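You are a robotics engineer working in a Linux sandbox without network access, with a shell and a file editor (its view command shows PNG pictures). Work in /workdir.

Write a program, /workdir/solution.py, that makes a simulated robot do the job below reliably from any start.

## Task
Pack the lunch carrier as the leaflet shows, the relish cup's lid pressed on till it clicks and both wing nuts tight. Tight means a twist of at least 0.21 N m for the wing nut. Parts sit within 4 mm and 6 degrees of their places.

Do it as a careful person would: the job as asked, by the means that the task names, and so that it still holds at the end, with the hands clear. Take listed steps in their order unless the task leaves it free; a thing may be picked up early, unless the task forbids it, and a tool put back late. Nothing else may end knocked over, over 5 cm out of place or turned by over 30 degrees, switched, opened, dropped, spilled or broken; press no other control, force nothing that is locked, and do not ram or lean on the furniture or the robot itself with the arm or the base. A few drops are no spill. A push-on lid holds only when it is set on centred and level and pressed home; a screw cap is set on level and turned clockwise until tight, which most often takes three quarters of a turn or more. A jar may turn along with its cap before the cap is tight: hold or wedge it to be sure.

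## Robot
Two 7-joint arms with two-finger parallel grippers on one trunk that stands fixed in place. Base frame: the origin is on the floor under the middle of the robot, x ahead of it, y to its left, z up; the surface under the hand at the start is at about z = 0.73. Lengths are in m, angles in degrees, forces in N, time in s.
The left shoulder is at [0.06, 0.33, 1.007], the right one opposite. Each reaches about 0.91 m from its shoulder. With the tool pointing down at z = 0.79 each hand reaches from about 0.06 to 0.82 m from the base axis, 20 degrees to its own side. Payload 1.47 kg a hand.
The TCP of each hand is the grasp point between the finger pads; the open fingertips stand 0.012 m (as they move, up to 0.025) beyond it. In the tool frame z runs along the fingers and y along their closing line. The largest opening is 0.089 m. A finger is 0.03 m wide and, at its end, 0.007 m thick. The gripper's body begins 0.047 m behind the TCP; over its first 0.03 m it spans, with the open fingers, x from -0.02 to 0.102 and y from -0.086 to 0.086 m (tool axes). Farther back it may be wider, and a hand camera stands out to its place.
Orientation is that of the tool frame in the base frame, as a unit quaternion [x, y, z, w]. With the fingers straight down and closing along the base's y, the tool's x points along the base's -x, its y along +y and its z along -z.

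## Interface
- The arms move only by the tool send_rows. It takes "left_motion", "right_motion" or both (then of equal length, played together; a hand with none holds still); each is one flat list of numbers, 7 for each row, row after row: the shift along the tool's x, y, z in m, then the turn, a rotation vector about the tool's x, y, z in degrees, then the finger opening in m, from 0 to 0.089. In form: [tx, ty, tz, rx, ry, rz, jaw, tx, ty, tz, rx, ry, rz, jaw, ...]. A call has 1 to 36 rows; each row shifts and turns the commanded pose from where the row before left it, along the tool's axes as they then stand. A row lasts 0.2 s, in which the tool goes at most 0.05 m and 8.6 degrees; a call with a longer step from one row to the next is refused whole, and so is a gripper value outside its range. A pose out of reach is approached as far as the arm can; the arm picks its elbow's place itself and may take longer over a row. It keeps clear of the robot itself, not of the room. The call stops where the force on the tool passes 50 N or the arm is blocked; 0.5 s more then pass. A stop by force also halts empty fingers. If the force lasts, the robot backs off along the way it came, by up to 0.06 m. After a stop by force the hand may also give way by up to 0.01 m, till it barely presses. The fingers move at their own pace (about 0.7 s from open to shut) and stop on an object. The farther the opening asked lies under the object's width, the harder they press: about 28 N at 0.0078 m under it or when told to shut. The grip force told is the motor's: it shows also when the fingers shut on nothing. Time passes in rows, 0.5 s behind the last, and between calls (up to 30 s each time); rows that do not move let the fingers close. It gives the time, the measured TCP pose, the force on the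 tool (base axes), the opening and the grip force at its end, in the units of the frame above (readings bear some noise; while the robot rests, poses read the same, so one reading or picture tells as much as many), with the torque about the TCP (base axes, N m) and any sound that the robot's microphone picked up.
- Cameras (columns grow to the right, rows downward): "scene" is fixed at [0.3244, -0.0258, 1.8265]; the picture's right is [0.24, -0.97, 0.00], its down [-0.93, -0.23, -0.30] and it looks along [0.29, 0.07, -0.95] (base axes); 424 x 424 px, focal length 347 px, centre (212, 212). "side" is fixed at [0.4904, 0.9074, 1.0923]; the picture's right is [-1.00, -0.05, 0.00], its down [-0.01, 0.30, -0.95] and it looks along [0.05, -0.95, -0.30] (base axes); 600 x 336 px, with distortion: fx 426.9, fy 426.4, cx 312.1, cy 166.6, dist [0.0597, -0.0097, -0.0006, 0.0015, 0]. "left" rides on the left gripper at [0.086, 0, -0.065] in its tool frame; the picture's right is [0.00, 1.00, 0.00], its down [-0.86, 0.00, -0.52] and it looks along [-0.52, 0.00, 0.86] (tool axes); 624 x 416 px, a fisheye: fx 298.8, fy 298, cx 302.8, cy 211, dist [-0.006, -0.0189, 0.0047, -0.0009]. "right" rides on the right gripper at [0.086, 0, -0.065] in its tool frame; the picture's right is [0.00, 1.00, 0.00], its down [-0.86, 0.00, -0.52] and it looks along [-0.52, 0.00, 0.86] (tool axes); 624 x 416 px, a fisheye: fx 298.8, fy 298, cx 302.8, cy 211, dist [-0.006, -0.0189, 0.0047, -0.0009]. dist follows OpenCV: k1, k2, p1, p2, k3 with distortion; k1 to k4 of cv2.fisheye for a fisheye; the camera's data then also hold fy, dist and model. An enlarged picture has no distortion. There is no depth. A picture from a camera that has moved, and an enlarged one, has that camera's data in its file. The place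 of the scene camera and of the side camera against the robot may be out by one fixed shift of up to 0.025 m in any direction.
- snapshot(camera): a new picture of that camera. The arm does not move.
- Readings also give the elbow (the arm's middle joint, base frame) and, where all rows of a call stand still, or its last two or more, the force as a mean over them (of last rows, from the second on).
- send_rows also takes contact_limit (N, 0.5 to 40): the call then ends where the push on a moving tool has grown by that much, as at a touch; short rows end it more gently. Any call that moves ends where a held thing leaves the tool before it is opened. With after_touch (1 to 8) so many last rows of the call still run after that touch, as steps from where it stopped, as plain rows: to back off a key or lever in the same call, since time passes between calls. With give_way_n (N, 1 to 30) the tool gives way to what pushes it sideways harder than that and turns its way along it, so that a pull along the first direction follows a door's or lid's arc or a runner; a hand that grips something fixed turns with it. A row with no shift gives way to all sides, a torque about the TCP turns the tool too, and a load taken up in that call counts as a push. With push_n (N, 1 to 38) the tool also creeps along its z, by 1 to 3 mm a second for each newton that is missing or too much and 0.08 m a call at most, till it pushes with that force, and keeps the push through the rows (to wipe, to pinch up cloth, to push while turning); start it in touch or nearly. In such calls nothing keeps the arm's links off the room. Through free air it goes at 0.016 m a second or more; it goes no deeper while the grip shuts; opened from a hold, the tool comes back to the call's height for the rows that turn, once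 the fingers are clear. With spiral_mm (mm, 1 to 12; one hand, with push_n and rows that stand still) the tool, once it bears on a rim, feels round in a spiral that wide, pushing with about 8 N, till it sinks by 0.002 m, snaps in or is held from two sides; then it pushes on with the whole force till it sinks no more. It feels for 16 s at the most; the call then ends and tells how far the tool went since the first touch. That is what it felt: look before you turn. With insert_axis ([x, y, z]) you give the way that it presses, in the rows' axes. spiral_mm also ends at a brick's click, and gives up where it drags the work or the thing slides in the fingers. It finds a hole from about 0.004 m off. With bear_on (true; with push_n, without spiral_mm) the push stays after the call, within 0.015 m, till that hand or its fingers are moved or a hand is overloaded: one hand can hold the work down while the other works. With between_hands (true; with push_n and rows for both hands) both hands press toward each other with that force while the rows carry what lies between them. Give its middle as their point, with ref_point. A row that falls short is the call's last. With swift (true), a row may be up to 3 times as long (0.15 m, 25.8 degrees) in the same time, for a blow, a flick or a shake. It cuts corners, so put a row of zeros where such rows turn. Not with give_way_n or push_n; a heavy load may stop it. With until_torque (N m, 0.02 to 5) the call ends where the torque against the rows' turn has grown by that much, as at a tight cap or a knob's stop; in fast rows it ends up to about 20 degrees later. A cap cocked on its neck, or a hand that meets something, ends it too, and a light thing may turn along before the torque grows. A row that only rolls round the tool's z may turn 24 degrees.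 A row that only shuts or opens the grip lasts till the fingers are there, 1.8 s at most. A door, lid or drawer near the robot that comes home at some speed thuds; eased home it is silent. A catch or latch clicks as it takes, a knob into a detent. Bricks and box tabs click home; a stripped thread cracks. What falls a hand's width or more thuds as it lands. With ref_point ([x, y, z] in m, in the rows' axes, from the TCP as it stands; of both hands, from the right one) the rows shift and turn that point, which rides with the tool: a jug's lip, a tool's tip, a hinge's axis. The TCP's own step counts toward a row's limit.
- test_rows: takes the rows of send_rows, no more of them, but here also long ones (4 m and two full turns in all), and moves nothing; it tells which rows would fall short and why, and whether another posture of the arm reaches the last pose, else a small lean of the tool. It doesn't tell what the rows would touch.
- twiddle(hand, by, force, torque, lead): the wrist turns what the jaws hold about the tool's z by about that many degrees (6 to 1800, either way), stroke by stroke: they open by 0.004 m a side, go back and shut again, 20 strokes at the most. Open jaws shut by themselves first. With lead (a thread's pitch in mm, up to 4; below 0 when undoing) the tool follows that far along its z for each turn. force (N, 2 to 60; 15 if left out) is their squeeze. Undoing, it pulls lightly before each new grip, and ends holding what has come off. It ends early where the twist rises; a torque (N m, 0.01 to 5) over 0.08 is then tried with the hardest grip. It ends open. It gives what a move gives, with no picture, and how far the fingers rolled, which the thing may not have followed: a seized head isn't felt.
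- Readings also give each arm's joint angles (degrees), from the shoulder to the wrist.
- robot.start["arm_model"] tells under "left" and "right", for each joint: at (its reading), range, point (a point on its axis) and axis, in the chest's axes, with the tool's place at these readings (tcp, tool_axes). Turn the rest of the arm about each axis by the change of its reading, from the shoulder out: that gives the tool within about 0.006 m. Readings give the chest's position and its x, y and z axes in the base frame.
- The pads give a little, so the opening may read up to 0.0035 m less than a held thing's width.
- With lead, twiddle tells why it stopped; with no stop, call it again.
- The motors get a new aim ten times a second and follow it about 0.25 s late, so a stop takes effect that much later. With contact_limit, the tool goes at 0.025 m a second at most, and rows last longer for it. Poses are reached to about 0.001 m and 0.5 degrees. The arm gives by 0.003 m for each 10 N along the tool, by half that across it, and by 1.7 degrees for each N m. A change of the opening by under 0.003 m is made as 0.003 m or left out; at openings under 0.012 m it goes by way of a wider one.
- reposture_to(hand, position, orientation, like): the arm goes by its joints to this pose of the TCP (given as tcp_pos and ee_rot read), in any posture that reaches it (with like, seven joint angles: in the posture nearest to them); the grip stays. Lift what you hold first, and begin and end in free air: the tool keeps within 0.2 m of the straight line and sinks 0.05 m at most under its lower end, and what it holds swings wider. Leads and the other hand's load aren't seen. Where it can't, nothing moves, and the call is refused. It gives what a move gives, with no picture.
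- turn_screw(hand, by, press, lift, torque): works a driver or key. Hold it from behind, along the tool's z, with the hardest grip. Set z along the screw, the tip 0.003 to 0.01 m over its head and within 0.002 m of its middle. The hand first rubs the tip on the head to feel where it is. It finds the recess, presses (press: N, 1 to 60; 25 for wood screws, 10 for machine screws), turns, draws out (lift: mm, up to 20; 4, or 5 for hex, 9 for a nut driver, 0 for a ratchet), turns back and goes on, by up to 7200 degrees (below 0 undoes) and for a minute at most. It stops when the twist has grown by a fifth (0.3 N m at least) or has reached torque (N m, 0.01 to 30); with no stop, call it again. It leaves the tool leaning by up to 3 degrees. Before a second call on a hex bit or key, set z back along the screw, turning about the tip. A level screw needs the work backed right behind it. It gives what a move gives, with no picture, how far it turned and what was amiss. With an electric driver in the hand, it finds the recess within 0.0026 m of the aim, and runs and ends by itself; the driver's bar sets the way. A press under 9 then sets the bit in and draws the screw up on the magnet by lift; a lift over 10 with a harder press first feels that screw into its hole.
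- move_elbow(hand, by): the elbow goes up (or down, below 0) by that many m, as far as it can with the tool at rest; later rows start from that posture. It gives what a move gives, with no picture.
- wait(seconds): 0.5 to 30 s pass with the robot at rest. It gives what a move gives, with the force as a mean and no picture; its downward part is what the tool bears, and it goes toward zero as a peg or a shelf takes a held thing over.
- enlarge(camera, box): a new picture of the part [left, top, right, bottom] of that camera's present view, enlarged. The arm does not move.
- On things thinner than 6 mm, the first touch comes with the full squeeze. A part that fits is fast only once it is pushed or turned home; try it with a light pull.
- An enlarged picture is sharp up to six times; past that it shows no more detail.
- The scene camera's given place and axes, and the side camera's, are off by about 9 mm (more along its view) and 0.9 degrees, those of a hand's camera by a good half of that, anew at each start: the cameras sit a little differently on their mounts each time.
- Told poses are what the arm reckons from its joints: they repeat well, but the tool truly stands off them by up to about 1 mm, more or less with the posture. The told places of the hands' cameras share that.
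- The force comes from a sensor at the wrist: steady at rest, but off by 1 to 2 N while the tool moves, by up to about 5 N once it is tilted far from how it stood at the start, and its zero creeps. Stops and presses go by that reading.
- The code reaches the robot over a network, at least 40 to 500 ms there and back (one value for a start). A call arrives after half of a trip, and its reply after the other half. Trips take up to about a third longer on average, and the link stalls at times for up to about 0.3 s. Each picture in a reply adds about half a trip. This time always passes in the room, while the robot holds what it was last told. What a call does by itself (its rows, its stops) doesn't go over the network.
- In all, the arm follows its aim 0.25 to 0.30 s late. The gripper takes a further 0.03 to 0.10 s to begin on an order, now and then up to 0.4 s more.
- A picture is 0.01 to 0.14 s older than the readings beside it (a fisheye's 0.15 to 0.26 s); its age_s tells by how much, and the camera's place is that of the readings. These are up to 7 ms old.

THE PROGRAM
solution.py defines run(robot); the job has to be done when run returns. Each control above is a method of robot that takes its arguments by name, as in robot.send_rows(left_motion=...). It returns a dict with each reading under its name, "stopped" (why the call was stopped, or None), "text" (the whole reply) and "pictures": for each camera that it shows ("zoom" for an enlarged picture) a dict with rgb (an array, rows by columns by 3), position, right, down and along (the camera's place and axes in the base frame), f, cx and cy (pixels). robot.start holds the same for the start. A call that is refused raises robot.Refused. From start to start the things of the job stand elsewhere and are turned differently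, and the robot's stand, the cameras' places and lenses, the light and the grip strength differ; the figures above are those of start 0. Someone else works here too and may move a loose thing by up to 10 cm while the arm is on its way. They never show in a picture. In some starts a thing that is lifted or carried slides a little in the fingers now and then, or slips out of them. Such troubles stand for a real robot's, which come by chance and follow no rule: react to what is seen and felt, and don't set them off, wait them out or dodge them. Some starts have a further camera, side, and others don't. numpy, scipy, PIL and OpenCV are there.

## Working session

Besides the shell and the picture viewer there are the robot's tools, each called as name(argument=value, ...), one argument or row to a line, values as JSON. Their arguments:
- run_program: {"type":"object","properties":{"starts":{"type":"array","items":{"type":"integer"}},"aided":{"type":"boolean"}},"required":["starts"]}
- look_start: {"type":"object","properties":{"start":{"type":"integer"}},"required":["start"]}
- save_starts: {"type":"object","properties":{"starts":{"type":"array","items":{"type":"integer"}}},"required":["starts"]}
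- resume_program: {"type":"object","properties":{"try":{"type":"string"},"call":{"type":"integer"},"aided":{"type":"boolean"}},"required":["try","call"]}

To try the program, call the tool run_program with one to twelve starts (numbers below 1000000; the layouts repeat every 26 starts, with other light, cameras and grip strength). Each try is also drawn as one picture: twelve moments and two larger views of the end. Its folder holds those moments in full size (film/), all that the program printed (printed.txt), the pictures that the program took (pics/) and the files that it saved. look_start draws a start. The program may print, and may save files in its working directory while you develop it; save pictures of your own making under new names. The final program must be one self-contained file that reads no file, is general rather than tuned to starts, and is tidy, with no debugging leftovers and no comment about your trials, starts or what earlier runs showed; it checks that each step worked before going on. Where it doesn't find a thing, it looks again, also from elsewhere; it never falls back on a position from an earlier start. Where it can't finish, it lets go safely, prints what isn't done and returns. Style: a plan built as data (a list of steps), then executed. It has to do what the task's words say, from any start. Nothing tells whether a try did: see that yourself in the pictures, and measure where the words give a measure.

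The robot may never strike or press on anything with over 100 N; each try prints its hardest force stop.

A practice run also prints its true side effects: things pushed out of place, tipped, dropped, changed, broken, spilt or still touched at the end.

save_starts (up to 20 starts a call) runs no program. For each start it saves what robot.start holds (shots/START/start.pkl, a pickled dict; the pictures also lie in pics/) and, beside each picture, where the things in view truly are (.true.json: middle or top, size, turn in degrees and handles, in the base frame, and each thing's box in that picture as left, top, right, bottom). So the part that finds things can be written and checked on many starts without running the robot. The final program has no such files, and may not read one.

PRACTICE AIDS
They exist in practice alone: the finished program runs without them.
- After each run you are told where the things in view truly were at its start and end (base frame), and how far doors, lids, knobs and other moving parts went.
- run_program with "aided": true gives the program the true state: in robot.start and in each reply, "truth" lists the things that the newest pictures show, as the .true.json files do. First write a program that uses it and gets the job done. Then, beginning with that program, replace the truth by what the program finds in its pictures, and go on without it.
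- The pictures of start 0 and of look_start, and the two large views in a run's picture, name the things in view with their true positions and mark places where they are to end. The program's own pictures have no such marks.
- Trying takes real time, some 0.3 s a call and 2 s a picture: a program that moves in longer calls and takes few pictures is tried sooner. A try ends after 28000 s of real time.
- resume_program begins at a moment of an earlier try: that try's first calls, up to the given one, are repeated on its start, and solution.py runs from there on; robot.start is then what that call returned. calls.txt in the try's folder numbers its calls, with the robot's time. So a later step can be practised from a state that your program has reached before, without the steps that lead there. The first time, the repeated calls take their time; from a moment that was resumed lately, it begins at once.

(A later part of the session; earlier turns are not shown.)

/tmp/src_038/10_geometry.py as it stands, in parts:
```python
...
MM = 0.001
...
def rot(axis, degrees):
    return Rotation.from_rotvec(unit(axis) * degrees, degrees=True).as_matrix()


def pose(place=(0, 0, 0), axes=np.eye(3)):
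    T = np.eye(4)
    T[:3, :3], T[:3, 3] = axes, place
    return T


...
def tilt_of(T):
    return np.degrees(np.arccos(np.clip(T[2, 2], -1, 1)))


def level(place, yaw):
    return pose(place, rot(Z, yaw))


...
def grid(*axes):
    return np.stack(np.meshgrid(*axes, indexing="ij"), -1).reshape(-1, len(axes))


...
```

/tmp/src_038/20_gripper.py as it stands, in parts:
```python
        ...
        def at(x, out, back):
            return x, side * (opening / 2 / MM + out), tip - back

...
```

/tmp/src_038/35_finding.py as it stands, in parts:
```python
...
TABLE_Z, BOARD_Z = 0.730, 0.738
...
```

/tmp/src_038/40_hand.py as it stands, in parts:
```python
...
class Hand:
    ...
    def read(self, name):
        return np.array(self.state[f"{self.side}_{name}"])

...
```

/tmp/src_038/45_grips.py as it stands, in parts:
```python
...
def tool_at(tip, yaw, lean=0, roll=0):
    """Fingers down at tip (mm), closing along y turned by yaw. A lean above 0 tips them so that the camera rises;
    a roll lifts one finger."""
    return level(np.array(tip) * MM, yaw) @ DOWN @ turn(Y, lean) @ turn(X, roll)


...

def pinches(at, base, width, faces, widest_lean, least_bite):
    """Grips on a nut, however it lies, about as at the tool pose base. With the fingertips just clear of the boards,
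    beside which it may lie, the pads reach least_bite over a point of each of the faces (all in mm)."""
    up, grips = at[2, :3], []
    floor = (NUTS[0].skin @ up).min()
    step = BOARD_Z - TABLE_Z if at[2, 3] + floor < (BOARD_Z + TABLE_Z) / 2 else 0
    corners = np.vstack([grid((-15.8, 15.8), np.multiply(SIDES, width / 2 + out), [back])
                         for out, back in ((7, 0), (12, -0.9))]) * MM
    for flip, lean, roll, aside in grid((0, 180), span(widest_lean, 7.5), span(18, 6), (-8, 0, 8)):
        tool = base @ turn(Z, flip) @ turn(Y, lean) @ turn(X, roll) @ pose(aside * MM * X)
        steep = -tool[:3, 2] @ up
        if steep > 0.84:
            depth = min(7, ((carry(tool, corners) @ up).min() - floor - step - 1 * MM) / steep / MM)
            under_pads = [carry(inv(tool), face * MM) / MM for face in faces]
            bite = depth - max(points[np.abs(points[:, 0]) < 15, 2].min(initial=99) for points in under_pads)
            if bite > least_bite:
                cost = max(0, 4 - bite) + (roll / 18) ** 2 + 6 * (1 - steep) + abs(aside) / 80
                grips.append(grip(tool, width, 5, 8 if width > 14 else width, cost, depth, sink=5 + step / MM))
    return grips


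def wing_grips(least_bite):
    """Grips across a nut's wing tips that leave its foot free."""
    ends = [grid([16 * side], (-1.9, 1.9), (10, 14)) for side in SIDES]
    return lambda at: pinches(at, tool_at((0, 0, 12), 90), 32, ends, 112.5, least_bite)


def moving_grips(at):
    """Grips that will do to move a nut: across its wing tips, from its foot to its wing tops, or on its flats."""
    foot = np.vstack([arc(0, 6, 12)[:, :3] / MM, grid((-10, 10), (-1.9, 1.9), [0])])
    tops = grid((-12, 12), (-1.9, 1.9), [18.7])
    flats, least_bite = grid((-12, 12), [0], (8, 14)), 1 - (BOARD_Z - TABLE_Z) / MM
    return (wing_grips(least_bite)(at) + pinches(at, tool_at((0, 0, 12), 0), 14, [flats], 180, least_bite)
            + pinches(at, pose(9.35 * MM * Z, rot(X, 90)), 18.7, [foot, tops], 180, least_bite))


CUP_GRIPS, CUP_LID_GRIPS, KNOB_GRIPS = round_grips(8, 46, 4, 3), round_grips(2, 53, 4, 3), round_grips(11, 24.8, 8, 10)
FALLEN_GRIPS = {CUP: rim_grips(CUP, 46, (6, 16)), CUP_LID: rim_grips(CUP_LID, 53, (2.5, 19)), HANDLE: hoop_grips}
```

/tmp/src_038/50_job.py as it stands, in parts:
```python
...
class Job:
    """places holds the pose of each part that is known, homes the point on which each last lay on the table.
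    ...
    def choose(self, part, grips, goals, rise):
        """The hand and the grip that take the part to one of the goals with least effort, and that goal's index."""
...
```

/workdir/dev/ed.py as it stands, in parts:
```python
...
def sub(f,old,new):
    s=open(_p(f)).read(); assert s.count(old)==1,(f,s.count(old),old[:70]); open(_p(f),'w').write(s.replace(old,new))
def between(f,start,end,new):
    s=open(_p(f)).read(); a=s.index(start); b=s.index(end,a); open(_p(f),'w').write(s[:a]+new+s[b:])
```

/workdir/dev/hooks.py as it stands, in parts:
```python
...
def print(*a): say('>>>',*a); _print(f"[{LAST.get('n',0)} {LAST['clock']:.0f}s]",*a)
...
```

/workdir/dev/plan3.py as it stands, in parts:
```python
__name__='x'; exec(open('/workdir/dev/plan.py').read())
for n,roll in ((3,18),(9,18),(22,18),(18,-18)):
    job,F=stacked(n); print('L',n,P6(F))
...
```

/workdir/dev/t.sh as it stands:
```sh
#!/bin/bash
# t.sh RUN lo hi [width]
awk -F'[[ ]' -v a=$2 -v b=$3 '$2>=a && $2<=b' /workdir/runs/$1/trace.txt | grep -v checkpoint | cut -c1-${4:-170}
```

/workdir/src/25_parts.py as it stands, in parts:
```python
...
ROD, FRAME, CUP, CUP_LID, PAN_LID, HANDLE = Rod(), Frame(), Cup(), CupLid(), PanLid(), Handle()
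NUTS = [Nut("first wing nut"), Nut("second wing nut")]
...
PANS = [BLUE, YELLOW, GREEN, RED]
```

```bash
cd /workdir; dev/t.sh 038_start154 508 1047 175
```

```text
[508 867s] sight first wing nut [504.6  38.9 925.5] y-1.9 t0.9 q0.83
[508 867s] #### spin the first wing nut down
[513 876s] sight first wing nut [504.3  37.8 925.4] y-1.4 t0.7 q0.80
[516 881s] lined [-0.5  0.2 -0.2] asked [0. 0. 0.]
[517 883s] feel True tool [503.5  37.7 959.2] y178.8 t179.8 F [ 0.7  1.6 -0.1]
[519 890s] rolled 180 True r [504.8  37.6 959.5] y-1.3 t179.8 lag [0.5 0.2 0.5] F [ 3.3  0.9 -0.1] M [-0.19  0.15  0.03] jaw 3.9 26.0
[525 898s] sight first wing nut [503.7  37.4 925. ] y179.4 t0.5 q0.80
[527 901s] lined [-0.3 -0.  -0.1] asked [0. 0. 0.]
[528 903s] feel True tool [503.7  37.3 959.2] y179.5 t179.8 F [0.5 1.5 0.1]
[530 909s] rolled 180 True r [504.1  37.2 959.7] y-0.5 t179.9 lag [ 0.3  0.3 -0.1] F [0.9 1.6 0. ] M [-0.22  0.11  0.01] jaw 3.9 26.4
[536 916s] sight first wing nut [503.2  37.3 925. ] y-0.1 t0.7 q0.77
[540 923s] lined [-0.3 -0.7 -0.1] asked [ 0.6 -0.1  0.3]
[541 925s] feel True tool [503.2  37.1 959.4] y180.0 t179.8 F [ 0.6  1.4 -0.1]
[543 931s] rolled 180 True r [503.9  37.1 959.3] y-0.0 t180.0 lag [0.  0.2 0.6] F [ 0.8  1.3 -0.1] M [-0.23  0.13  0.  ] jaw 3.9 26.1
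[548 936s] sight first wing nut [503.8  37.  924.1] y-179.8 t0.8 q0.77
[550 939s] lined [-0.7  0.2 -0.2] asked [0. 0. 0.]
[551 941s] feel True tool [502.9  37.  958.7] y0.4 t179.9 F [ 0.7  1.4 -0.1]
[553 945s] rolled 101 True r [503.2  37.3 958.5] y-100.3 t179.8 lag [-0.2  0.7  0.1] F [ 0.6  1.9 -0.2] M [-0.23  0.11  0.01] jaw 3.9 25.6
[559 953s] sight first wing nut [503.3  37.8 924. ] y79.7 t0.9 q0.80
[562 958s] lined [-0.7  0.1 -0.1] asked [0. 0. 0.]
[563 960s] feel True tool [502.5  37.9 958.4] y79.9 t179.5 F [ 0.4  1.4 -0.2]
[565 965s] rolled 180 True r [502.1  38.2 957.9] y-99.9 t179.7 lag [-0.2  1.3  0.6] F [-1.   0.   0.5] M [-0.09  0.14 -0.01] jaw 3.9 26.2
[571 973s] sight first wing nut [502.2  39.1 923.2] y-99.8 t0.8 q0.81
[576 981s] lined [-0.2 -0.  -0.1] asked [ 0.6 -0.3  0. ]
[577 983s] feel True tool [502.   39.1 957.9] y80.4 t179.9 F [0.6 1.5 0. ]
[579 989s] rolled 180 True r [501.9  38.6 957.1] y-99.6 t179.9 lag [0.4 0.9 0.7] F [0.7 1.5 0.1] M [-0.26  0.12  0.01] jaw 3.9 26.1
[585 997s] sight first wing nut [502.2  39.3 923. ] y80.6 t1.4 q0.81
[590 1004s] lined [-0.1  0.9  0.2] asked [0.8 0.2 0.2]
[591 1006s] feel True tool [501.9  39.4 957.6] y80.4 t179.6 F [0.7 1.6 0.1]
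[593 1012s] rolled 180 True r [501.2  40.2 957.2] y-99.4 t179.7 lag [-0.4  1.9  0.6] F [-2.2  0.4  0.7] M [-0.2   0.18  0.03] jaw 3.9 25.9
[599 1020s] sight first wing nut [501.1  42.2 922.3] y-99.4 t0.7 q0.82
[604 1028s] lined [ 0.2  0.3 -0.1] asked [ 0.9 -0.1 -0. ]
[605 1030s] feel True tool [500.9  41.8 956.3] y80.5 t179.9 F [ 0.7  1.7 -0.1]
[607 1036s] rolled 180 True r [500.9  41.9 956.4] y-99.6 t179.9 lag [0.5 1.  0.5] F [0.9 1.5 0.1] M [-0.28  0.14  0.  ] jaw 3.9 25.9
[612 1042s] sight first wing nut [501.2  42.6 921.7] y80.5 t0.9 q0.82
[614 1046s] lined [-0.5 -0.1  0.3] asked [0. 0. 0.]
[615 1048s] feel True tool [500.8  42.2 955.8] y80.8 t179.7 F [ 0.6  1.6 -0.1]
[617 1053s] rolled 180 True r [500.7  41.9 955.4] y-99.5 t179.8 lag [0.8 0.3 0.9] F [ 2.  -0.4 -0.1] M [-0.2   0.1  -0.01] jaw 3.9 25.9
[623 1061s] sight first wing nut [500.6  43.6 921.7] y-99.6 t1.3 q0.81
[628 1068s] lined [ 0.   0.  -0.4] asked [ 0.9 -0.   0.2]
[629 1070s] feel True tool [500.7  44.  955.7] y80.3 t180.0 F [0.8 1.7 0.1]
[631 1076s] rolled 180 True r [499.6  44.9 955.4] y-99.7 t179.6 lag [-1.   2.1  1. ] F [-1.7  1.9 -0.2] M [-0.26  0.16  0.04] jaw 3.9 26.4
[636 1083s] sight first wing nut [499.7  47.3 920.9] y80.7 t1.2 q0.82
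[639 1088s] lined [-0.5  0.4 -0.3] asked [0. 0. 0.]
[640 1090s] feel True tool [499.1  47.  955. ] y80.7 t179.8 F [ 0.8  1.7 -0.1]
[642 1096s] rolled 180 True r [499.   46.8 954.8] y-99.2 t179.9 lag [0.6 0.5 0.7] F [0.7 0.7 0.1] M [-0.25  0.15 -0.02] jaw 3.9 25.8
[648 1104s] sight first wing nut [498.8  48.2 920.5] y-99.3 t1.3 q0.80
[654 1112s] lined [ 0.2 -0.2 -0.7] asked [ 0.9 -0.4  0. ]
[655 1114s] feel True tool [499.4  48.3 954.5] y80.6 t179.9 F [ 0.7  1.6 -0.4]
[657 1120s] rolled 180 True r [498.3  47.8 954.1] y-99.1 t179.8 lag [0.2 1.4 0.9] F [-1.1  1.8 -0.2] M [-0.2   0.15  0.03] jaw 3.9 25.9
[663 1128s] sight first wing nut [498.5  49.2 919.4] y81.2 t1.0 q0.80
[669 1137s] lined [ 0.4  0.7 -0.3] asked [ 0.9  0.1 -0. ]
[670 1139s] feel True tool [498.9  49.8 953.7] y81.2 t179.9 F [0.6 1.7 0. ]
[672 1146s] stop: stopped in row 16 (right hand): the torque grew by the amount asked; the commanded pose is now the measured on
[672 1146s] rolled 180 False r [498.8  49.2 954.1] y-62.9 t179.7 lag [0. 0. 0.] F [ 0.8  1.3 -0.2] M [-0.24  0.09 -0.1 ] jaw 3.9 25.5
[678 1154s] follow pan lid [571.6  37.4 887.9] y-139.9 t1.0 q0.64 frame [570.9  37.7 730. ] y177.9 t0.0
[679 1154s] follow handle [570.9  37.7 887.4] y-10.2 t0.4 q0.70 frame [568.6  37.2 730. ] y169.9 t0.0
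[679 1154s] #### set the second wing nut on the other rod
[679 1154s] == second wing nut right grip [ 0.  -3.3 30.5] y90.0 t165.0 at [ 751.8 -303.6  740. ] y141.3 t0.9
[684 1169s] sight second wing nut [ 748.6 -305.   737.9] y141.5 t0.6 q0.85
[684 1169s] == second wing nut right grip [ 0.  -3.3 30.5] y90.0 t165.0 at [ 748.6 -305.   737.9] y141.5 t0.6
[688 1176s] sight second wing nut [ 748.9 -304.5  738.3] y141.5 t0.6 q0.83
[690 1180s] feel True tool [ 752.3 -300.2  770.1] y-128.1 t165.6 F [ 1.1  1.2 -0.7]
[691 1182s] feel False tool [ 752.6 -300.3  765.5] y-128.1 t165.6 F [ 1.1  1.3 -0.3]
[692 1184s] closed r [ 752.4 -300.4  766.6] y-128.3 t165.6 lag [-0.1  0.1 -1.1] F [2.1 0.5 1.4] M [-0.13  0.18  0.02] jaw 32.0 27.3
[693 1186s] feel True load [ 749.  -304.8  763. ] y141.7 t0.6 F [ 1.1  0.9 -1.1]
[695 1188s] hold vs plan [-0.1  1.6  2.3 -0.  -0.2  0. ] q0.89 jaw 32.0 27.1
[699 1208s] feel True load [642.6  53.5 961.2] y79.6 t0.2 F [ 1.5  1.4 -0.8]
[700 1209s] feel True load [642.3  53.6 951.8] y79.6 t0.4 F [ 1.5  1.4 -1. ]
[703 1212s] rod [642.8  22.4 930.5] was [641.4  24.2 930. ] elev 39 q0.79
[704 1217s] feel True load [672.2  -6.3 960.7] y79.7 t0.3 F [ 1.5  1.4 -0.9]
[705 1218s] feel True load [672.3  -6.4 950.7] y79.7 t0.3 F [ 1.5  1.4 -0.9]
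[708 1220s] rod [643.5  22.4 930.5] was [641.4  24.2 930. ] elev 53 q0.63
[708 1220s] frame [570.6  35.8 730.3] y169.5 t0.0 miss 0.24
[712 1225s] hold vs plan [-0.1  1.7  2.3  0.3  0.3 -1. ] q0.85 jaw 32.0 26.8
[725 1244s] lined [-0.8  0.3  0. ] asked [-0.6  0.3 -1.1]
[726 1247s] feel False load [643.4  22.5 926. ] y79.4 t0.2 F [ 1.8  1.7 -0.4]
[731 1252s] sight second wing nut [642.9  22.5 925.9] y80.0 t0.9 q0.90
[731 1252s] #### spin the second wing nut down
[739 1272s] sight second wing nut [644.2  22.7 924.1] y79.6 t1.1 q0.82
[744 1280s] lined [-0.7 -0.3  0.6] asked [ 1.5  0.7 -1.7]
[745 1282s] feel True tool [643.6  22.3 959.5] y79.7 t179.8 F [-0.7  0.5  0.4]
[747 1288s] rolled 180 True l [643.7  22.6 958.7] y-100.3 t179.8 lag [ 1.2  1.9 -1.8] F [ 0.7 -0.5 -1.1] M [-0.02 -0.17  0.  ] jaw 3.9 25.9
[753 1297s] sight second wing nut [644.3  22.2 923.5] y-100.1 t0.6 q0.82
[758 1305s] lined [-0.8  0.1  0.3] asked [ 1.4  0.2 -1.5]
[759 1307s] feel True tool [643.7  22.  957.9] y79.7 t179.8 F [-0.6  0.2  0. ]
[761 1312s] rolled 180 True l [643.9  21.1 958.1] y-100.1 t179.7 lag [ 1.6  1.5 -1.5] F [ 0.1 -0.4 -0.1] M [-0.08 -0.13 -0.02] jaw 3.9 25.5
[767 1320s] sight second wing nut [643.9  20.4 922.9] y80.1 t0.4 q0.83
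[774 1330s] lined [0.5 0.1 0.1] asked [ 2.3  0.8 -1.6]
[775 1332s] feel True tool [644.5  20.4 957.4] y80.3 t179.6 F [-0.5  0.1  0. ]
[777 1338s] rolled 180 True l [644.2  20.8 957.7] y-99.8 t179.9 lag [ 0.7  2.  -1.9] F [-0.5 -0.2  0. ] M [ 0.02 -0.18  0.03] jaw 3.9 26.2
[783 1346s] sight second wing nut [643.9  20.6 922.7] y-100.2 t0.4 q0.82
[787 1352s] lined [-0.   0.1  0.3] asked [ 1.6  0.5 -1.2]
[788 1354s] feel True tool [643.3  20.9 957.4] y79.8 t180.0 F [-0.5  0.3  0.2]
[790 1360s] rolled 180 True l [643.5  21.  957.2] y-100.0 t179.8 lag [ 0.5  2.  -1.1] F [ 0.3  1.1 -1.5] M [-0.02 -0.15 -0.02] jaw 3.9 25.8
[796 1369s] sight second wing nut [643.7  18.8 920.7] y80.1 t1.3 q0.83
[800 1375s] lined [-0.7 -0.2  0.1] asked [ 1.4  0.4 -1.1]
[801 1377s] feel True tool [643.1  18.3 956. ] y80.1 t179.9 F [-0.7  0.2  0.2]
[803 1383s] rolled 180 True l [644.   18.4 956.5] y-100.2 t179.6 lag [ 1.   1.  -2.5] F [ 3.5 -0.5  1.8] M [ 0.   -0.22  0.04] jaw 3.9 26.0
[808 1390s] sight second wing nut [643.9  15.9 920.5] y-100.4 t1.0 q0.84
[814 1399s] lined [-0.7 -0.  -0. ] asked [ 1.5  0.6 -1. ]
[815 1401s] feel True tool [643.2  15.8 955.4] y79.8 t179.8 F [-0.8  0.   0.3]
[817 1406s] rolled 180 True l [644.6  16.  956.3] y-100.6 t179.7 lag [ 0.6  0.7 -2.1] F [1.9 1.1 2.2] M [-0.03 -0.16  0.02] jaw 3.9 25.9
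[823 1414s] sight second wing nut [644.4  13.5 920.2] y79.4 t0.7 q0.84
[827 1421s] lined [-0.5 -0.5  0.5] asked [ 1.3  0.4 -0.8]
[828 1423s] feel True tool [643.9  13.2 955.4] y79.4 t179.5 F [-0.8  0.2  0.1]
[830 1428s] rolled 180 True l [644.6  12.7 955.7] y-101.0 t179.8 lag [ 1.3  0.9 -1.9] F [2.6 0.1 1.7] M [-0.07 -0.19  0.04] jaw 3.9 25.8
[836 1436s] sight second wing nut [645.   10.6 919.6] y-100.7 t1.0 q0.83
[841 1444s] lined [-0.7 -0.4  0.5] asked [ 1.3  0.5 -0.9]
[842 1446s] feel True tool [644.4  10.3 955.1] y79.2 t179.5 F [-0.6  0.3  0.1]
[844 1452s] rolled 180 True l [644.4   9.3 955.2] y-101.1 t179.9 lag [ 2.   1.5 -1.9] F [ 2.6 -1.3  1.8] M [ 0.14 -0.21  0.04] jaw 3.9 25.9
[850 1459s] sight second wing nut [644.1   7.6 919.5] y78.9 t0.7 q0.82
[855 1467s] lined [-0.2 -0.4  0. ] asked [ 1.6  0.5 -1.1]
[856 1469s] feel True tool [643.9   7.2 954.5] y79.2 t179.7 F [-0.6  0.1  0.1]
[858 1475s] rolled 180 True l [644.8   8.  954.6] y-101.3 t179.8 lag [ 0.3  0.9 -1.7] F [0.  1.9 2.9] M [-0.04 -0.18  0.04] jaw 3.9 25.9
[864 1482s] sight second wing nut [644.8   6.5 919.6] y-101.3 t0.3 q0.83
[870 1491s] lined [-0.6 -0.3  0.8] asked [ 1.2  0.4 -0.8]
[871 1493s] feel True tool [644.2   6.1 954.2] y78.5 t179.9 F [-0.9  0.4  0.2]
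[873 1499s] rolled 180 True l [644.6   6.2 954.5] y-101.3 t179.7 lag [ 1.   1.3 -1.2] F [1.1 1.5 0.1] M [-0.03 -0.17  0.  ] jaw 3.9 25.6
[879 1506s] sight second wing nut [644.8   5.2 918. ] y78.6 t0.4 q0.82
[884 1514s] lined [-0.5 -0.3  0.3] asked [ 1.2  0.5 -0.7]
[885 1516s] feel True tool [644.2   4.9 953. ] y78.5 t179.6 F [-0.7  0.1  0.1]
[887 1522s] rolled 180 True l [644.6   4.9 953.3] y-101.5 t179.8 lag [ 1.   1.2 -1.5] F [0.1 0.5 0.2] M [-0.03 -0.16  0.02] jaw 3.9 25.7
[893 1530s] sight second wing nut [644.3   3.5 918. ] y-101.2 t1.1 q0.80
[901 1542s] lined [-0.2  0.2 -0.3] asked [ 2.1  0.7 -1. ]
[902 1544s] feel True tool [644.2   3.4 952.6] y78.5 t179.9 F [-1.   0.   0.1]
[904 1551s] stop: stopped in row 13 (left hand): the torque grew by the amount asked; the commanded pose is now the measured one
[904 1551s] rolled 180 False l [643.9   3.9 953.2] y-37.5 t179.8 lag [0. 0. 0.] F [-0.5 -0.2  1.3] M [ 0.   -0.16 -0.05] jaw 3.9 25.9
[910 1559s] follow pan lid [579.1  37.1 887.2] y-148.3 t5.4 q0.59 frame [578.4  37.5 730.3] y169.5 t0.0
[911 1559s] follow handle [578.4  37.9 885.6] y-27.2 t0.4 q0.59 frame [576.1  38.1 730.3] y152.9 t0.0
[911 1559s] #### tighten the first wing nut
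[911 1559s] pair left [510.2  71.7 953.7] y92.0 t180.0 holder [566.9 -18.4 918.6] y-67.1 t112.0
[915 1571s] sight first wing nut [513.   70.2 917.4] y-79.7 t0.4 q0.82
[918 1583s] feel True tool [566.5 -18.1 924.3] y-66.7 t112.1 F [-0.7 -1.9 -0.6]
[920 1587s] feel False tool [566.7 -18.1 919.9] y-66.7 t112.1 F [-0.4 -1.9  0.2]
[925 1592s] bearing r [566.7 -18.4 919.1] y-64.7 t111.6 lag [-8.7 -1.8 -2.9] F [ 0.  -2.4 13.9] M [ 0.42  0.1  -0.16] jaw 0.0 22.0
[926 1592s] sight first wing nut [513.   70.  917.1] y-79.3 t0.7 q0.82
[928 1595s] lined [-0.3 -0.7  0.4] asked [0. 0. 0.]
[929 1597s] feel True tool [512.3  69.4 951.9] y100.7 t179.8 F [-1.   0.2  0. ]
[931 1600s] rolled 4 True l [512.9  69.5 953.1] y97.4 t179.9 lag [-0.4 -0.2 -1.4] F [-0.4  0.   2.3] M [ 0.07 -0.13  0.28] jaw 4.4 26.1
[932 1601s] rolled 4 True l [512.8  69.6 953.1] y93.3 t179.8 lag [-0.3 -0.2 -1.4] F [-0.8  0.3  4.2] M [ 0.05 -0.13  0.27] jaw 4.4 25.7
[933 1602s] rolled 4 True l [512.8  69.7 953.2] y89.5 t179.9 lag [-0.3 -0.2 -1.5] F [-0.8  0.5  3.8] M [ 0.02 -0.12  0.36] jaw 4.4 25.4
[934 1604s] rolled 4 True l [512.7  69.7 953.2] y85.4 t179.8 lag [-0.3 -0.3 -1.5] F [-1.   0.4  3.8] M [ 0.03 -0.09  0.41] jaw 4.4 25.7
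[935 1605s] rolled 4 True l [512.7  69.8 953.2] y81.8 t179.9 lag [-0.2 -0.3 -1.5] F [-1.4  0.3  4.2] M [ 0.05 -0.13  0.46] jaw 4.4 25.8
[944 1624s] follow pan lid [578.3  37.7 886.9] y-164.9 t2.7 q0.57 frame [577.8  38.3 730.3] y152.9 t0.0
[945 1624s] follow handle [579.2  37.9 882.9] y-27.2 t0.4 q0.72 frame [576.8  38.1 730.3] y152.9 t0.0
[945 1624s] #### tighten the second wing nut
[945 1624s] pair right [642.7   4.4 952.1] y126.2 t180.0 holder [580.8  98.1 918.6] y102.9 t112.0
[952 1645s] sight second wing nut [643.1   3.6 919.6] y142.4 t0.7 q0.81
[955 1659s] feel True tool [580.6  97.6 924.7] y103.6 t111.9 F [-1.2 -0.3 -0.5]
[958 1664s] feel False tool [580.7  98.1 918.1] y103.6 t111.8 F [-1.4 -0.4  0. ]
[964 1670s] bearing l [580.2  98.4 917.3] y102.0 t111.0 lag [-10.8   1.7  -3.3] F [-3.4  1.1 15.8] M [-0.29 -0.1   0.17] jaw 0.0 22.2
[965 1670s] sight second wing nut [643.    3.7 919.9] y142.3 t1.0 q0.80
[969 1676s] lined [-0.2 -0.6 -0.1] asked [ 0.7 -0.4 -0. ]
[970 1678s] feel True tool [642.9   3.2 954.4] y142.0 t179.8 F [ 1.2  0.9 -0.4]
[972 1681s] rolled 4 True r [642.7   3.3 954.6] y138.4 t179.7 lag [ 0.7 -0.7 -0.2] F [ 2.5  1.3 -0.2] M [-0.05  0.19  0.08] jaw 3.9 26.1
[973 1682s] rolled 4 True r [642.7   3.4 954.6] y134.2 t179.7 lag [ 0.8 -0.6 -0.2] F [ 2.5  1.2 -0.1] M [-0.05  0.16  0.08] jaw 3.9 26.6
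[974 1683s] rolled 4 True r [642.7   3.4 954.6] y130.5 t179.8 lag [ 0.7 -0.7 -0.2] F [ 2.3  0.9 -0.2] M [-0.08  0.18  0.08] jaw 3.9 26.0
[975 1684s] rolled 4 True r [642.7   3.3 954.6] y126.5 t179.7 lag [ 0.6 -0.8 -0.2] F [ 2.5  0.7 -0.1] M [-0.1   0.16  0.09] jaw 3.9 25.8
[976 1686s] rolled 4 True r [642.8   3.4 954.6] y122.4 t179.6 lag [ 0.6 -0.7 -0.2] F [ 3.1  1.1 -0.3] M [0.   0.19 0.13] jaw 3.9 25.4
[977 1687s] rolled 4 True r [642.8   3.3 954.6] y118.4 t179.7 lag [ 0.4 -0.8 -0.2] F [ 2.1  1.  -0.4] M [-0.1   0.17  0.11] jaw 3.9 25.9
[978 1688s] rolled 4 True r [642.7   3.3 954.6] y114.3 t179.7 lag [ 0.4 -0.9 -0.2] F [ 2.5  0.9 -0.4] M [-0.1   0.18  0.12] jaw 3.9 25.8
[979 1689s] rolled 4 True r [642.8   3.3 954.6] y110.5 t179.8 lag [ 0.3 -0.8 -0.2] F [ 1.9  0.5 -0.3] M [-0.1   0.15  0.12] jaw 3.9 25.3
[980 1690s] rolled 4 True r [642.7   3.3 954.6] y106.4 t179.7 lag [ 0.3 -1.  -0.2] F [ 2.3  0.9 -0.4] M [-0.01  0.2   0.13] jaw 3.9 25.9
[981 1692s] rolled 4 True r [642.7   3.3 954.6] y102.4 t179.8 lag [ 0.2 -1.  -0.2] F [ 2.1  0.1 -0.2] M [0.05 0.23 0.15] jaw 3.9 25.7
[982 1693s] rolled 4 True r [642.7   3.3 954.6] y98.8 t179.8 lag [ 0.1 -1.  -0.2] F [ 2.6  0.7 -0.1] M [-0.11  0.19  0.15] jaw 3.9 26.4
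[983 1694s] rolled 4 True r [642.7   3.2 954.6] y94.6 t179.9 lag [-0.  -1.  -0.2] F [ 2.1  0.7 -0.1] M [-0.09  0.18  0.15] jaw 3.9 25.9
[984 1695s] rolled 4 True r [642.7   3.2 954.6] y90.4 t179.8 lag [-0.1 -1.  -0.2] F [ 2.7  0.8 -0.1] M [-0.11  0.2   0.2 ] jaw 3.9 25.9
[985 1696s] rolled 4 True r [642.8   3.2 954.5] y86.5 t179.9 lag [-0.2 -0.9 -0.1] F [ 2.1  1.1 -0.3] M [-0.09  0.17  0.17] jaw 3.9 26.0
[986 1698s] rolled 4 True r [642.7   3.1 954.5] y82.7 t179.9 lag [-0.3 -1.  -0.1] F [ 2.5  1.  -0.2] M [-0.12  0.18  0.18] jaw 3.9 25.9
[987 1699s] rolled 4 True r [642.8   3.1 954.5] y78.6 t179.9 lag [-0.4 -0.8 -0.1] F [ 2.2  0.2 -0.1] M [-0.16  0.16  0.24] jaw 4.4 25.8
[988 1700s] rolled 4 True r [642.7   3.  954.5] y74.6 t179.8 lag [-0.6 -0.9 -0.1] F [ 2.6  0.9 -0.1] M [-0.11  0.2   0.2 ] jaw 3.9 26.2
[989 1701s] rolled 4 True r [642.7   3.  954.5] y70.8 t179.8 lag [-0.6 -0.8 -0.1] F [ 2.3  1.2 -0.4] M [-0.14  0.18  0.21] jaw 4.4 26.2
[990 1702s] rolled 4 True r [642.7   2.9 954.5] y66.8 t179.8 lag [-0.8 -0.7 -0.1] F [ 2.2  0.2 -0.1] M [-0.12  0.22  0.23] jaw 4.4 25.9
[991 1704s] rolled 4 True r [642.8   3.  954.5] y62.7 t179.9 lag [-0.7 -0.7 -0.1] F [ 1.6  0.1 -0.2] M [-0.13  0.19  0.24] jaw 4.4 26.0
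[992 1705s] rolled 4 True r [642.7   2.9 954.5] y58.6 t179.9 lag [-0.9 -0.6 -0.1] F [ 2.4  0.  -0.2] M [-0.05  0.18  0.27] jaw 4.4 26.2
[993 1706s] rolled 4 True r [642.8   3.  954.5] y54.6 t180.0 lag [-0.8 -0.6 -0.1] F [ 0.1 -1.9  0. ] M [-0.02  0.19  0.31] jaw 4.4 25.7
[994 1707s] rolled 4 True r [642.8   2.9 954.5] y50.7 t179.9 lag [-0.9 -0.4 -0.1] F [ 2.   0.3 -0.1] M [-0.09  0.17  0.33] jaw 4.4 26.5
[995 1708s] rolled 4 True r [642.8   2.9 954.5] y46.7 t179.8 lag [-0.9 -0.4 -0.1] F [-0.4 -2.1 -0.3] M [-0.09  0.25  0.36] jaw 4.4 25.7
[996 1710s] rolled 4 True r [642.9   2.9 954.5] y42.9 t179.8 lag [-0.9 -0.2 -0.1] F [-0.3 -2.  -0.3] M [-0.09  0.22  0.36] jaw 4.4 26.3
[997 1711s] rolled 4 True r [642.9   2.9 954.5] y38.8 t179.7 lag [-0.9 -0.2 -0.1] F [-1.1 -2.   0.1] M [-0.1   0.2   0.41] jaw 4.4 25.8
[998 1712s] rolled 4 True r [642.9   2.8 954.5] y35.2 t179.8 lag [-0.9 -0.  -0.1] F [ 0.  -2.  -0.2] M [-0.08  0.19  0.47] jaw 4.4 26.0
[1007 1731s] follow pan lid [577.4  38.6 887.5] y-164.9 t2.6 q0.59 frame [576.9  39.2 730.3] y152.9 t0.0
[1008 1731s] follow handle [579.   38.2 884.3] y-28.3 t0.6 q0.77 frame [576.6  38.4 730.3] y151.8 t0.0
[1008 1731s] #### tighten the first wing nut
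[1008 1731s] pair left [511.4  73.4 951.8] y-99.3 t180.0 holder [566.5 -17.9 918.6] y-68.2 t112.0
[1015 1751s] sight first wing nut [513.4  72.7 917.9] y-98.3 t0.5 q0.74
[1018 1763s] feel True tool [566.2 -17.8 923.9] y-68.8 t112.3 F [-0.1 -1.9 -0.5]
[1020 1767s] feel False tool [566.  -17.8 919.4] y-68.9 t112.2 F [ 0.1 -1.6  0.2]
[1025 1772s] bearing r [565.7 -18.2 918.7] y-66.7 t111.5 lag [-8.9 -1.4 -2.9] F [ 0.  -1.7 14.2] M [ 0.41  0.11 -0.08] jaw 0.0 21.6
[1026 1772s] sight first wing nut [513.4  72.8 917.7] y-98.2 t0.5 q0.75
[1031 1779s] lined [ 0.  -0.5  0.3] asked [1.  0.5 0.3]
[1032 1781s] feel True tool [513.3  72.6 952.1] y-98.4 t179.7 F [-1.2 -0.2 -0.3]
[1034 1783s] rolled 4 True l [514.3  73.5 953.5] y-100.9 t179.9 lag [-0.2  0.1 -1. ] F [0.7 0.9 1.9] M [-0.05 -0.24  0.64] jaw 4.7 25.9
[1035 1785s] rolled 4 True l [515.   73.6 953.8] y-104.6 t179.9 lag [-0.4 -0.5 -1.3] F [1.8 2.4 2. ] M [-0.13 -0.18  0.72] jaw 5.7 26.9
[1044 1806s] follow pan lid [578.4  37.1 886.4] y-166.0 t2.0 q0.56 frame [577.8  37.7 730.3] y151.8 t0.0
[1045 1806s] follow handle [579.8  36.8 882.8] y-30.3 t0.4 q0.69 frame [577.5  37.1 730.3] y149.8 t0.1
[1047 1813s] >>> The carrier is packed and both wing nuts are tight.
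[1047 1813s]  real time 3512 cpu 109
```

```bash
cd /workdir; cat > /tmp/cov.py <<'E'
__name__='x'
exec(open('/workdir/dev/nuts.py').read())
from multiprocessing import Pool
def one(a):
    x,y,yaw,roll=a
    frame=level((.556,-.084,.73),30)
    job=Job(r); job.places={FRAME:frame}
    for p,h in zip(PANS+[PAN_LID,HANDLE],(7,45,83,121,157.5,155)): job.places[p]=frame@pose(h*MM*Z); job.packed.append(p)
    nut=NUTS[0]; at=level((x,y,TABLE_Z),yaw)@nut.fallen[0][roll]; job.places[nut]=at
    try:
        h,g,k=job.choose(nut,moving_grips,[at],0.04); return 180-tilt_of(at@g.at)
    except OutOfReach: return None
xs=(.42,.46,.6,.8,.83,.85,.87); ys=(-.6,-.4,-.25,-.14,0,.14,.3)
jobs=[(x,y,yaw,roll) for x in xs for y in ys for yaw in range(0,360,45) for roll in (0,)]
with Pool(4) as p: res=dict(zip(jobs,p.map(one,jobs)))
print('   ',ys)
for x in xs: print(x,[''.join('-' if res[(x,y,yaw,0)] is None else str(int(res[(x,y,yaw,0)]/10)) for yaw in range(0,360,45)) for y in ys])
E
nproc; time python - <<'E'
src=open('/tmp/cov.py').read().replace("__name__='x'\n","").replace("exec(open('/workdir/dev/nuts.py').read())","exec(open('/workdir/dev/nuts.py').read().split(\"if __name__\")[0])")
open('/tmp/cov.py','w').write(src)
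E
time python /tmp/cov.py
```

```text
2
    (-0.6, -0.4, -0.25, -0.14, 0, 0.14, 0.3)
0.42 ['00000000', '00100000', '00000000', '01100000', '00000000', '00000000', '00000000']
0.46 ['00000000', '00000000', '00000000', '22122212', '00000000', '00000000', '00000000']
0.6 ['00000000', '00000000', '00000000', '--22---2', '-2221222', '00000000', '00000000']
0.8 ['21122212', '12111111', '11011112', '21111111', '22-222-2', '11111111', '11011101']
0.83 ['2---2--2', '11121112', '22211112', '221-2212', '--------', '22122212', '12121112']
0.85 ['2-------', '22122212', '221-2211', '22--22--', '--------', '2---2--2', '22122212']
0.87 ['--------', '22--2--2', '22--2---', '2-------', '--------', '2-------', '22--2--2']
real	0m0.016s
user	0m0.015s
sys	0m0.000s

real	1m59.273s
user	3m51.433s
sys	0m0.885s
```

View /workdir/runs/038_start137/film.png

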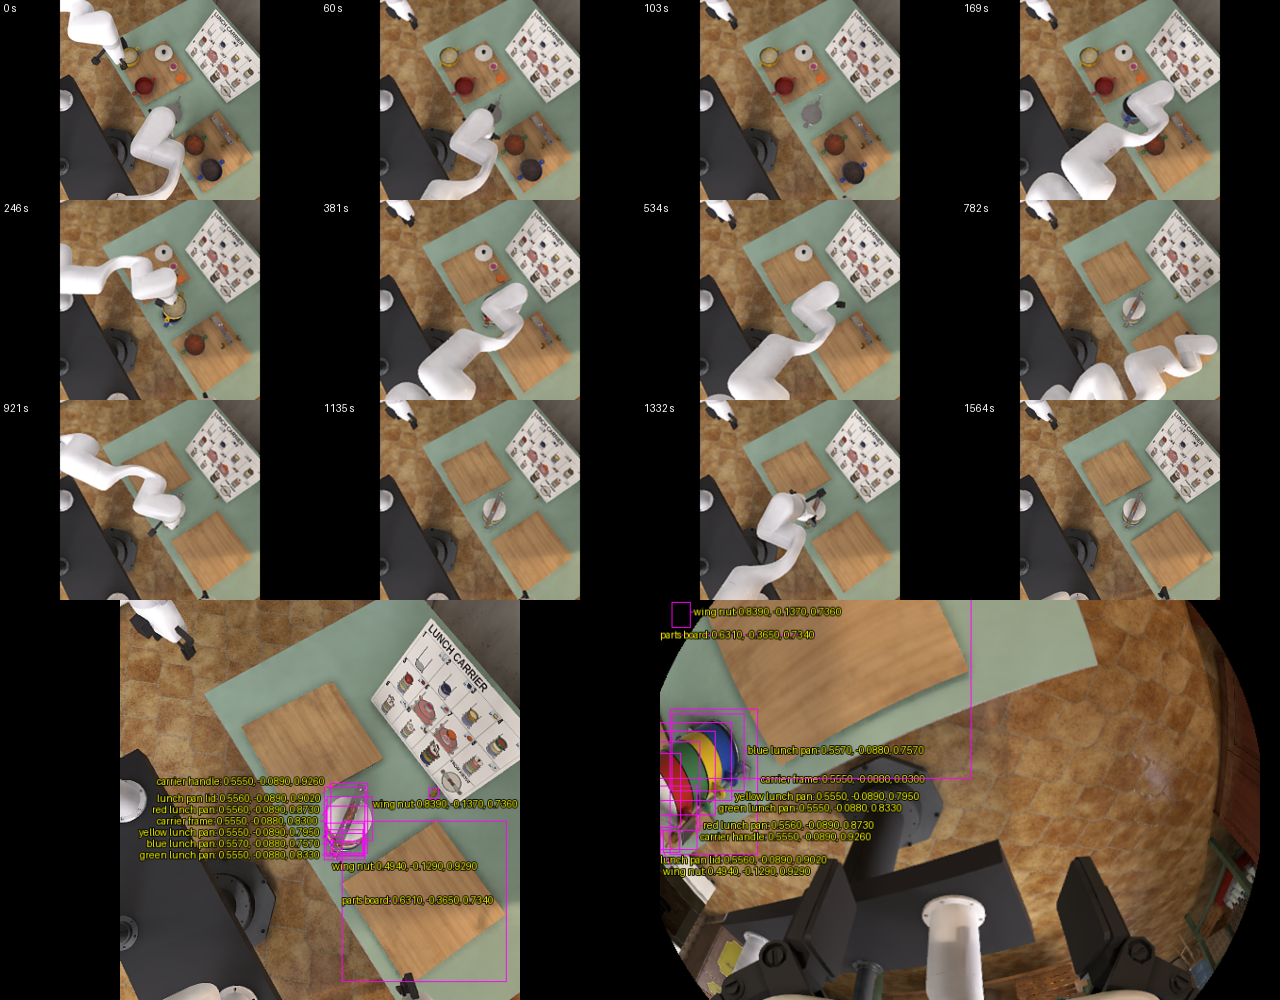

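```bash
cd /workdir; cp -r src /tmp/src_038b; python - <<'E'
exec(open('/workdir/dev/ed.py').read())
sub('45_grips.py',"def pinches(at, base, width, faces, widest_lean, least_bite):","def pinches(at, base, width, faces, widest_lean, least_bite, slant):")
sub('45_grips.py','''    """Grips on a nut, however it lies, about as at the tool pose base. With the fingertips just clear of the boards,
    beside which it may lie, the pads reach least_bite over a point of each of the faces (all in mm)."""''','''    """Grips on a nut, however it lies, about as at the tool pose base and at most slant degrees from straight down.
    With the fingertips just clear of the boards, beside which it may lie, the pads reach least_bite over a point of
    each of the faces (all in mm)."""''')
sub('45_grips.py',"        if steep > 0.84:","        if steep > np.cos(np.radians(slant)):")
sub('45_grips.py',"def wing_grips(least_bite):","def wing_grips(least_bite, slant=32.9):")
sub('45_grips.py',"32, ends, 112.5, least_bite)","32, ends, 112.5, least_bite, slant)")
between('45_grips.py',"    flats, least_bite = grid(","\n\nCUP_GRIPS",'''    flats, limits = grid((-12, 12), [0], (8, 14)), (1 - (BOARD_Z - TABLE_Z) / MM, 50)
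    return (wing_grips(*limits)(at) + pinches(at, tool_at((0, 0, 12), 0), 14, [flats], 180, *limits)
            + pinches(at, pose(9.35 * MM * Z, rot(X, 90)), 18.7, [foot, tops], 180, *limits))
''')
E
cat dev/ed.py; tail -22 src/45_grips.py; time python /tmp/cov.py
```

```text
import os
def _p(f): return os.path.join('/workdir/src',f)
def sub(f,old,new):
    s=open(_p(f)).read(); assert s.count(old)==1,(f,s.count(old),old[:70]); open(_p(f),'w').write(s.replace(old,new))
def between(f,start,end,new):
    s=open(_p(f)).read(); a=s.index(start); b=s.index(end,a); open(_p(f),'w').write(s[:a]+new+s[b:])
                cost = max(0, 4 - bite) + (roll / 18) ** 2 + 6 * (1 - steep) + abs(aside) / 80
                grips.append(grip(tool, width, 5, 8 if width > 14 else width, cost, depth, sink=5 + step / MM))
    return grips


def wing_grips(least_bite, slant=32.9):
    """Grips across a nut's wing tips that leave its foot free."""
    ends = [grid([16 * side], (-1.9, 1.9), (10, 14)) for side in SIDES]
    return lambda at: pinches(at, tool_at((0, 0, 12), 90), 32, ends, 112.5, least_bite, slant)


def moving_grips(at):
    """Grips that will do to move a nut: across its wing tips, from its foot to its wing tops, or on its flats."""
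    foot = np.vstack([arc(0, 6, 12)[:, :3] / MM, grid((-10, 10), (-1.9, 1.9), [0])])
    tops = grid((-12, 12), (-1.9, 1.9), [18.7])
    flats, limits = grid((-12, 12), [0], (8, 14)), (1 - (BOARD_Z - TABLE_Z) / MM, 50)
    return (wing_grips(*limits)(at) + pinches(at, tool_at((0, 0, 12), 0), 14, [flats], 180, *limits)
            + pinches(at, pose(9.35 * MM * Z, rot(X, 90)), 18.7, [foot, tops], 180, *limits))


CUP_GRIPS, CUP_LID_GRIPS, KNOB_GRIPS = round_grips(8, 46, 4, 3), round_grips(2, 53, 4, 3), round_grips(11, 24.8, 8, 10)
FALLEN_GRIPS = {CUP: rim_grips(CUP, 46, (6, 16)), CUP_LID: rim_grips(CUP_LID, 53, (2.5, 19)), HANDLE: hoop_grips}
    (-0.6, -0.4, -0.25, -0.14, 0, 0.14, 0.3)
0.42 ['00000000', '00100030', '00000000', '01100000', '00000000', '00000000', '00000000']
0.46 ['00000000', '00000000', '00000000', '22322212', '00000000', '00000000', '00000000']
0.6 ['00000000', '00000000', '00000000', '--22---2', '-2221224', '00000000', '00000000']
0.8 ['23122232', '12111111', '11011112', '21111113', '22322232', '11111111', '11011101']
0.83 ['24--2--3', '11121112', '22211113', '231-2213', '33-----3', '23122213', '12121112']
0.85 ['3------3', '23122213', '231-2213', '33--22-3', '43------', '33--2--3', '23122213']
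0.87 ['--------', '23--2--3', '23--2--3', '34-----4', '--------', '34-----4', '24--2--4']
real	2m19.548s
user	4m28.494s
sys	0m0.867s
```

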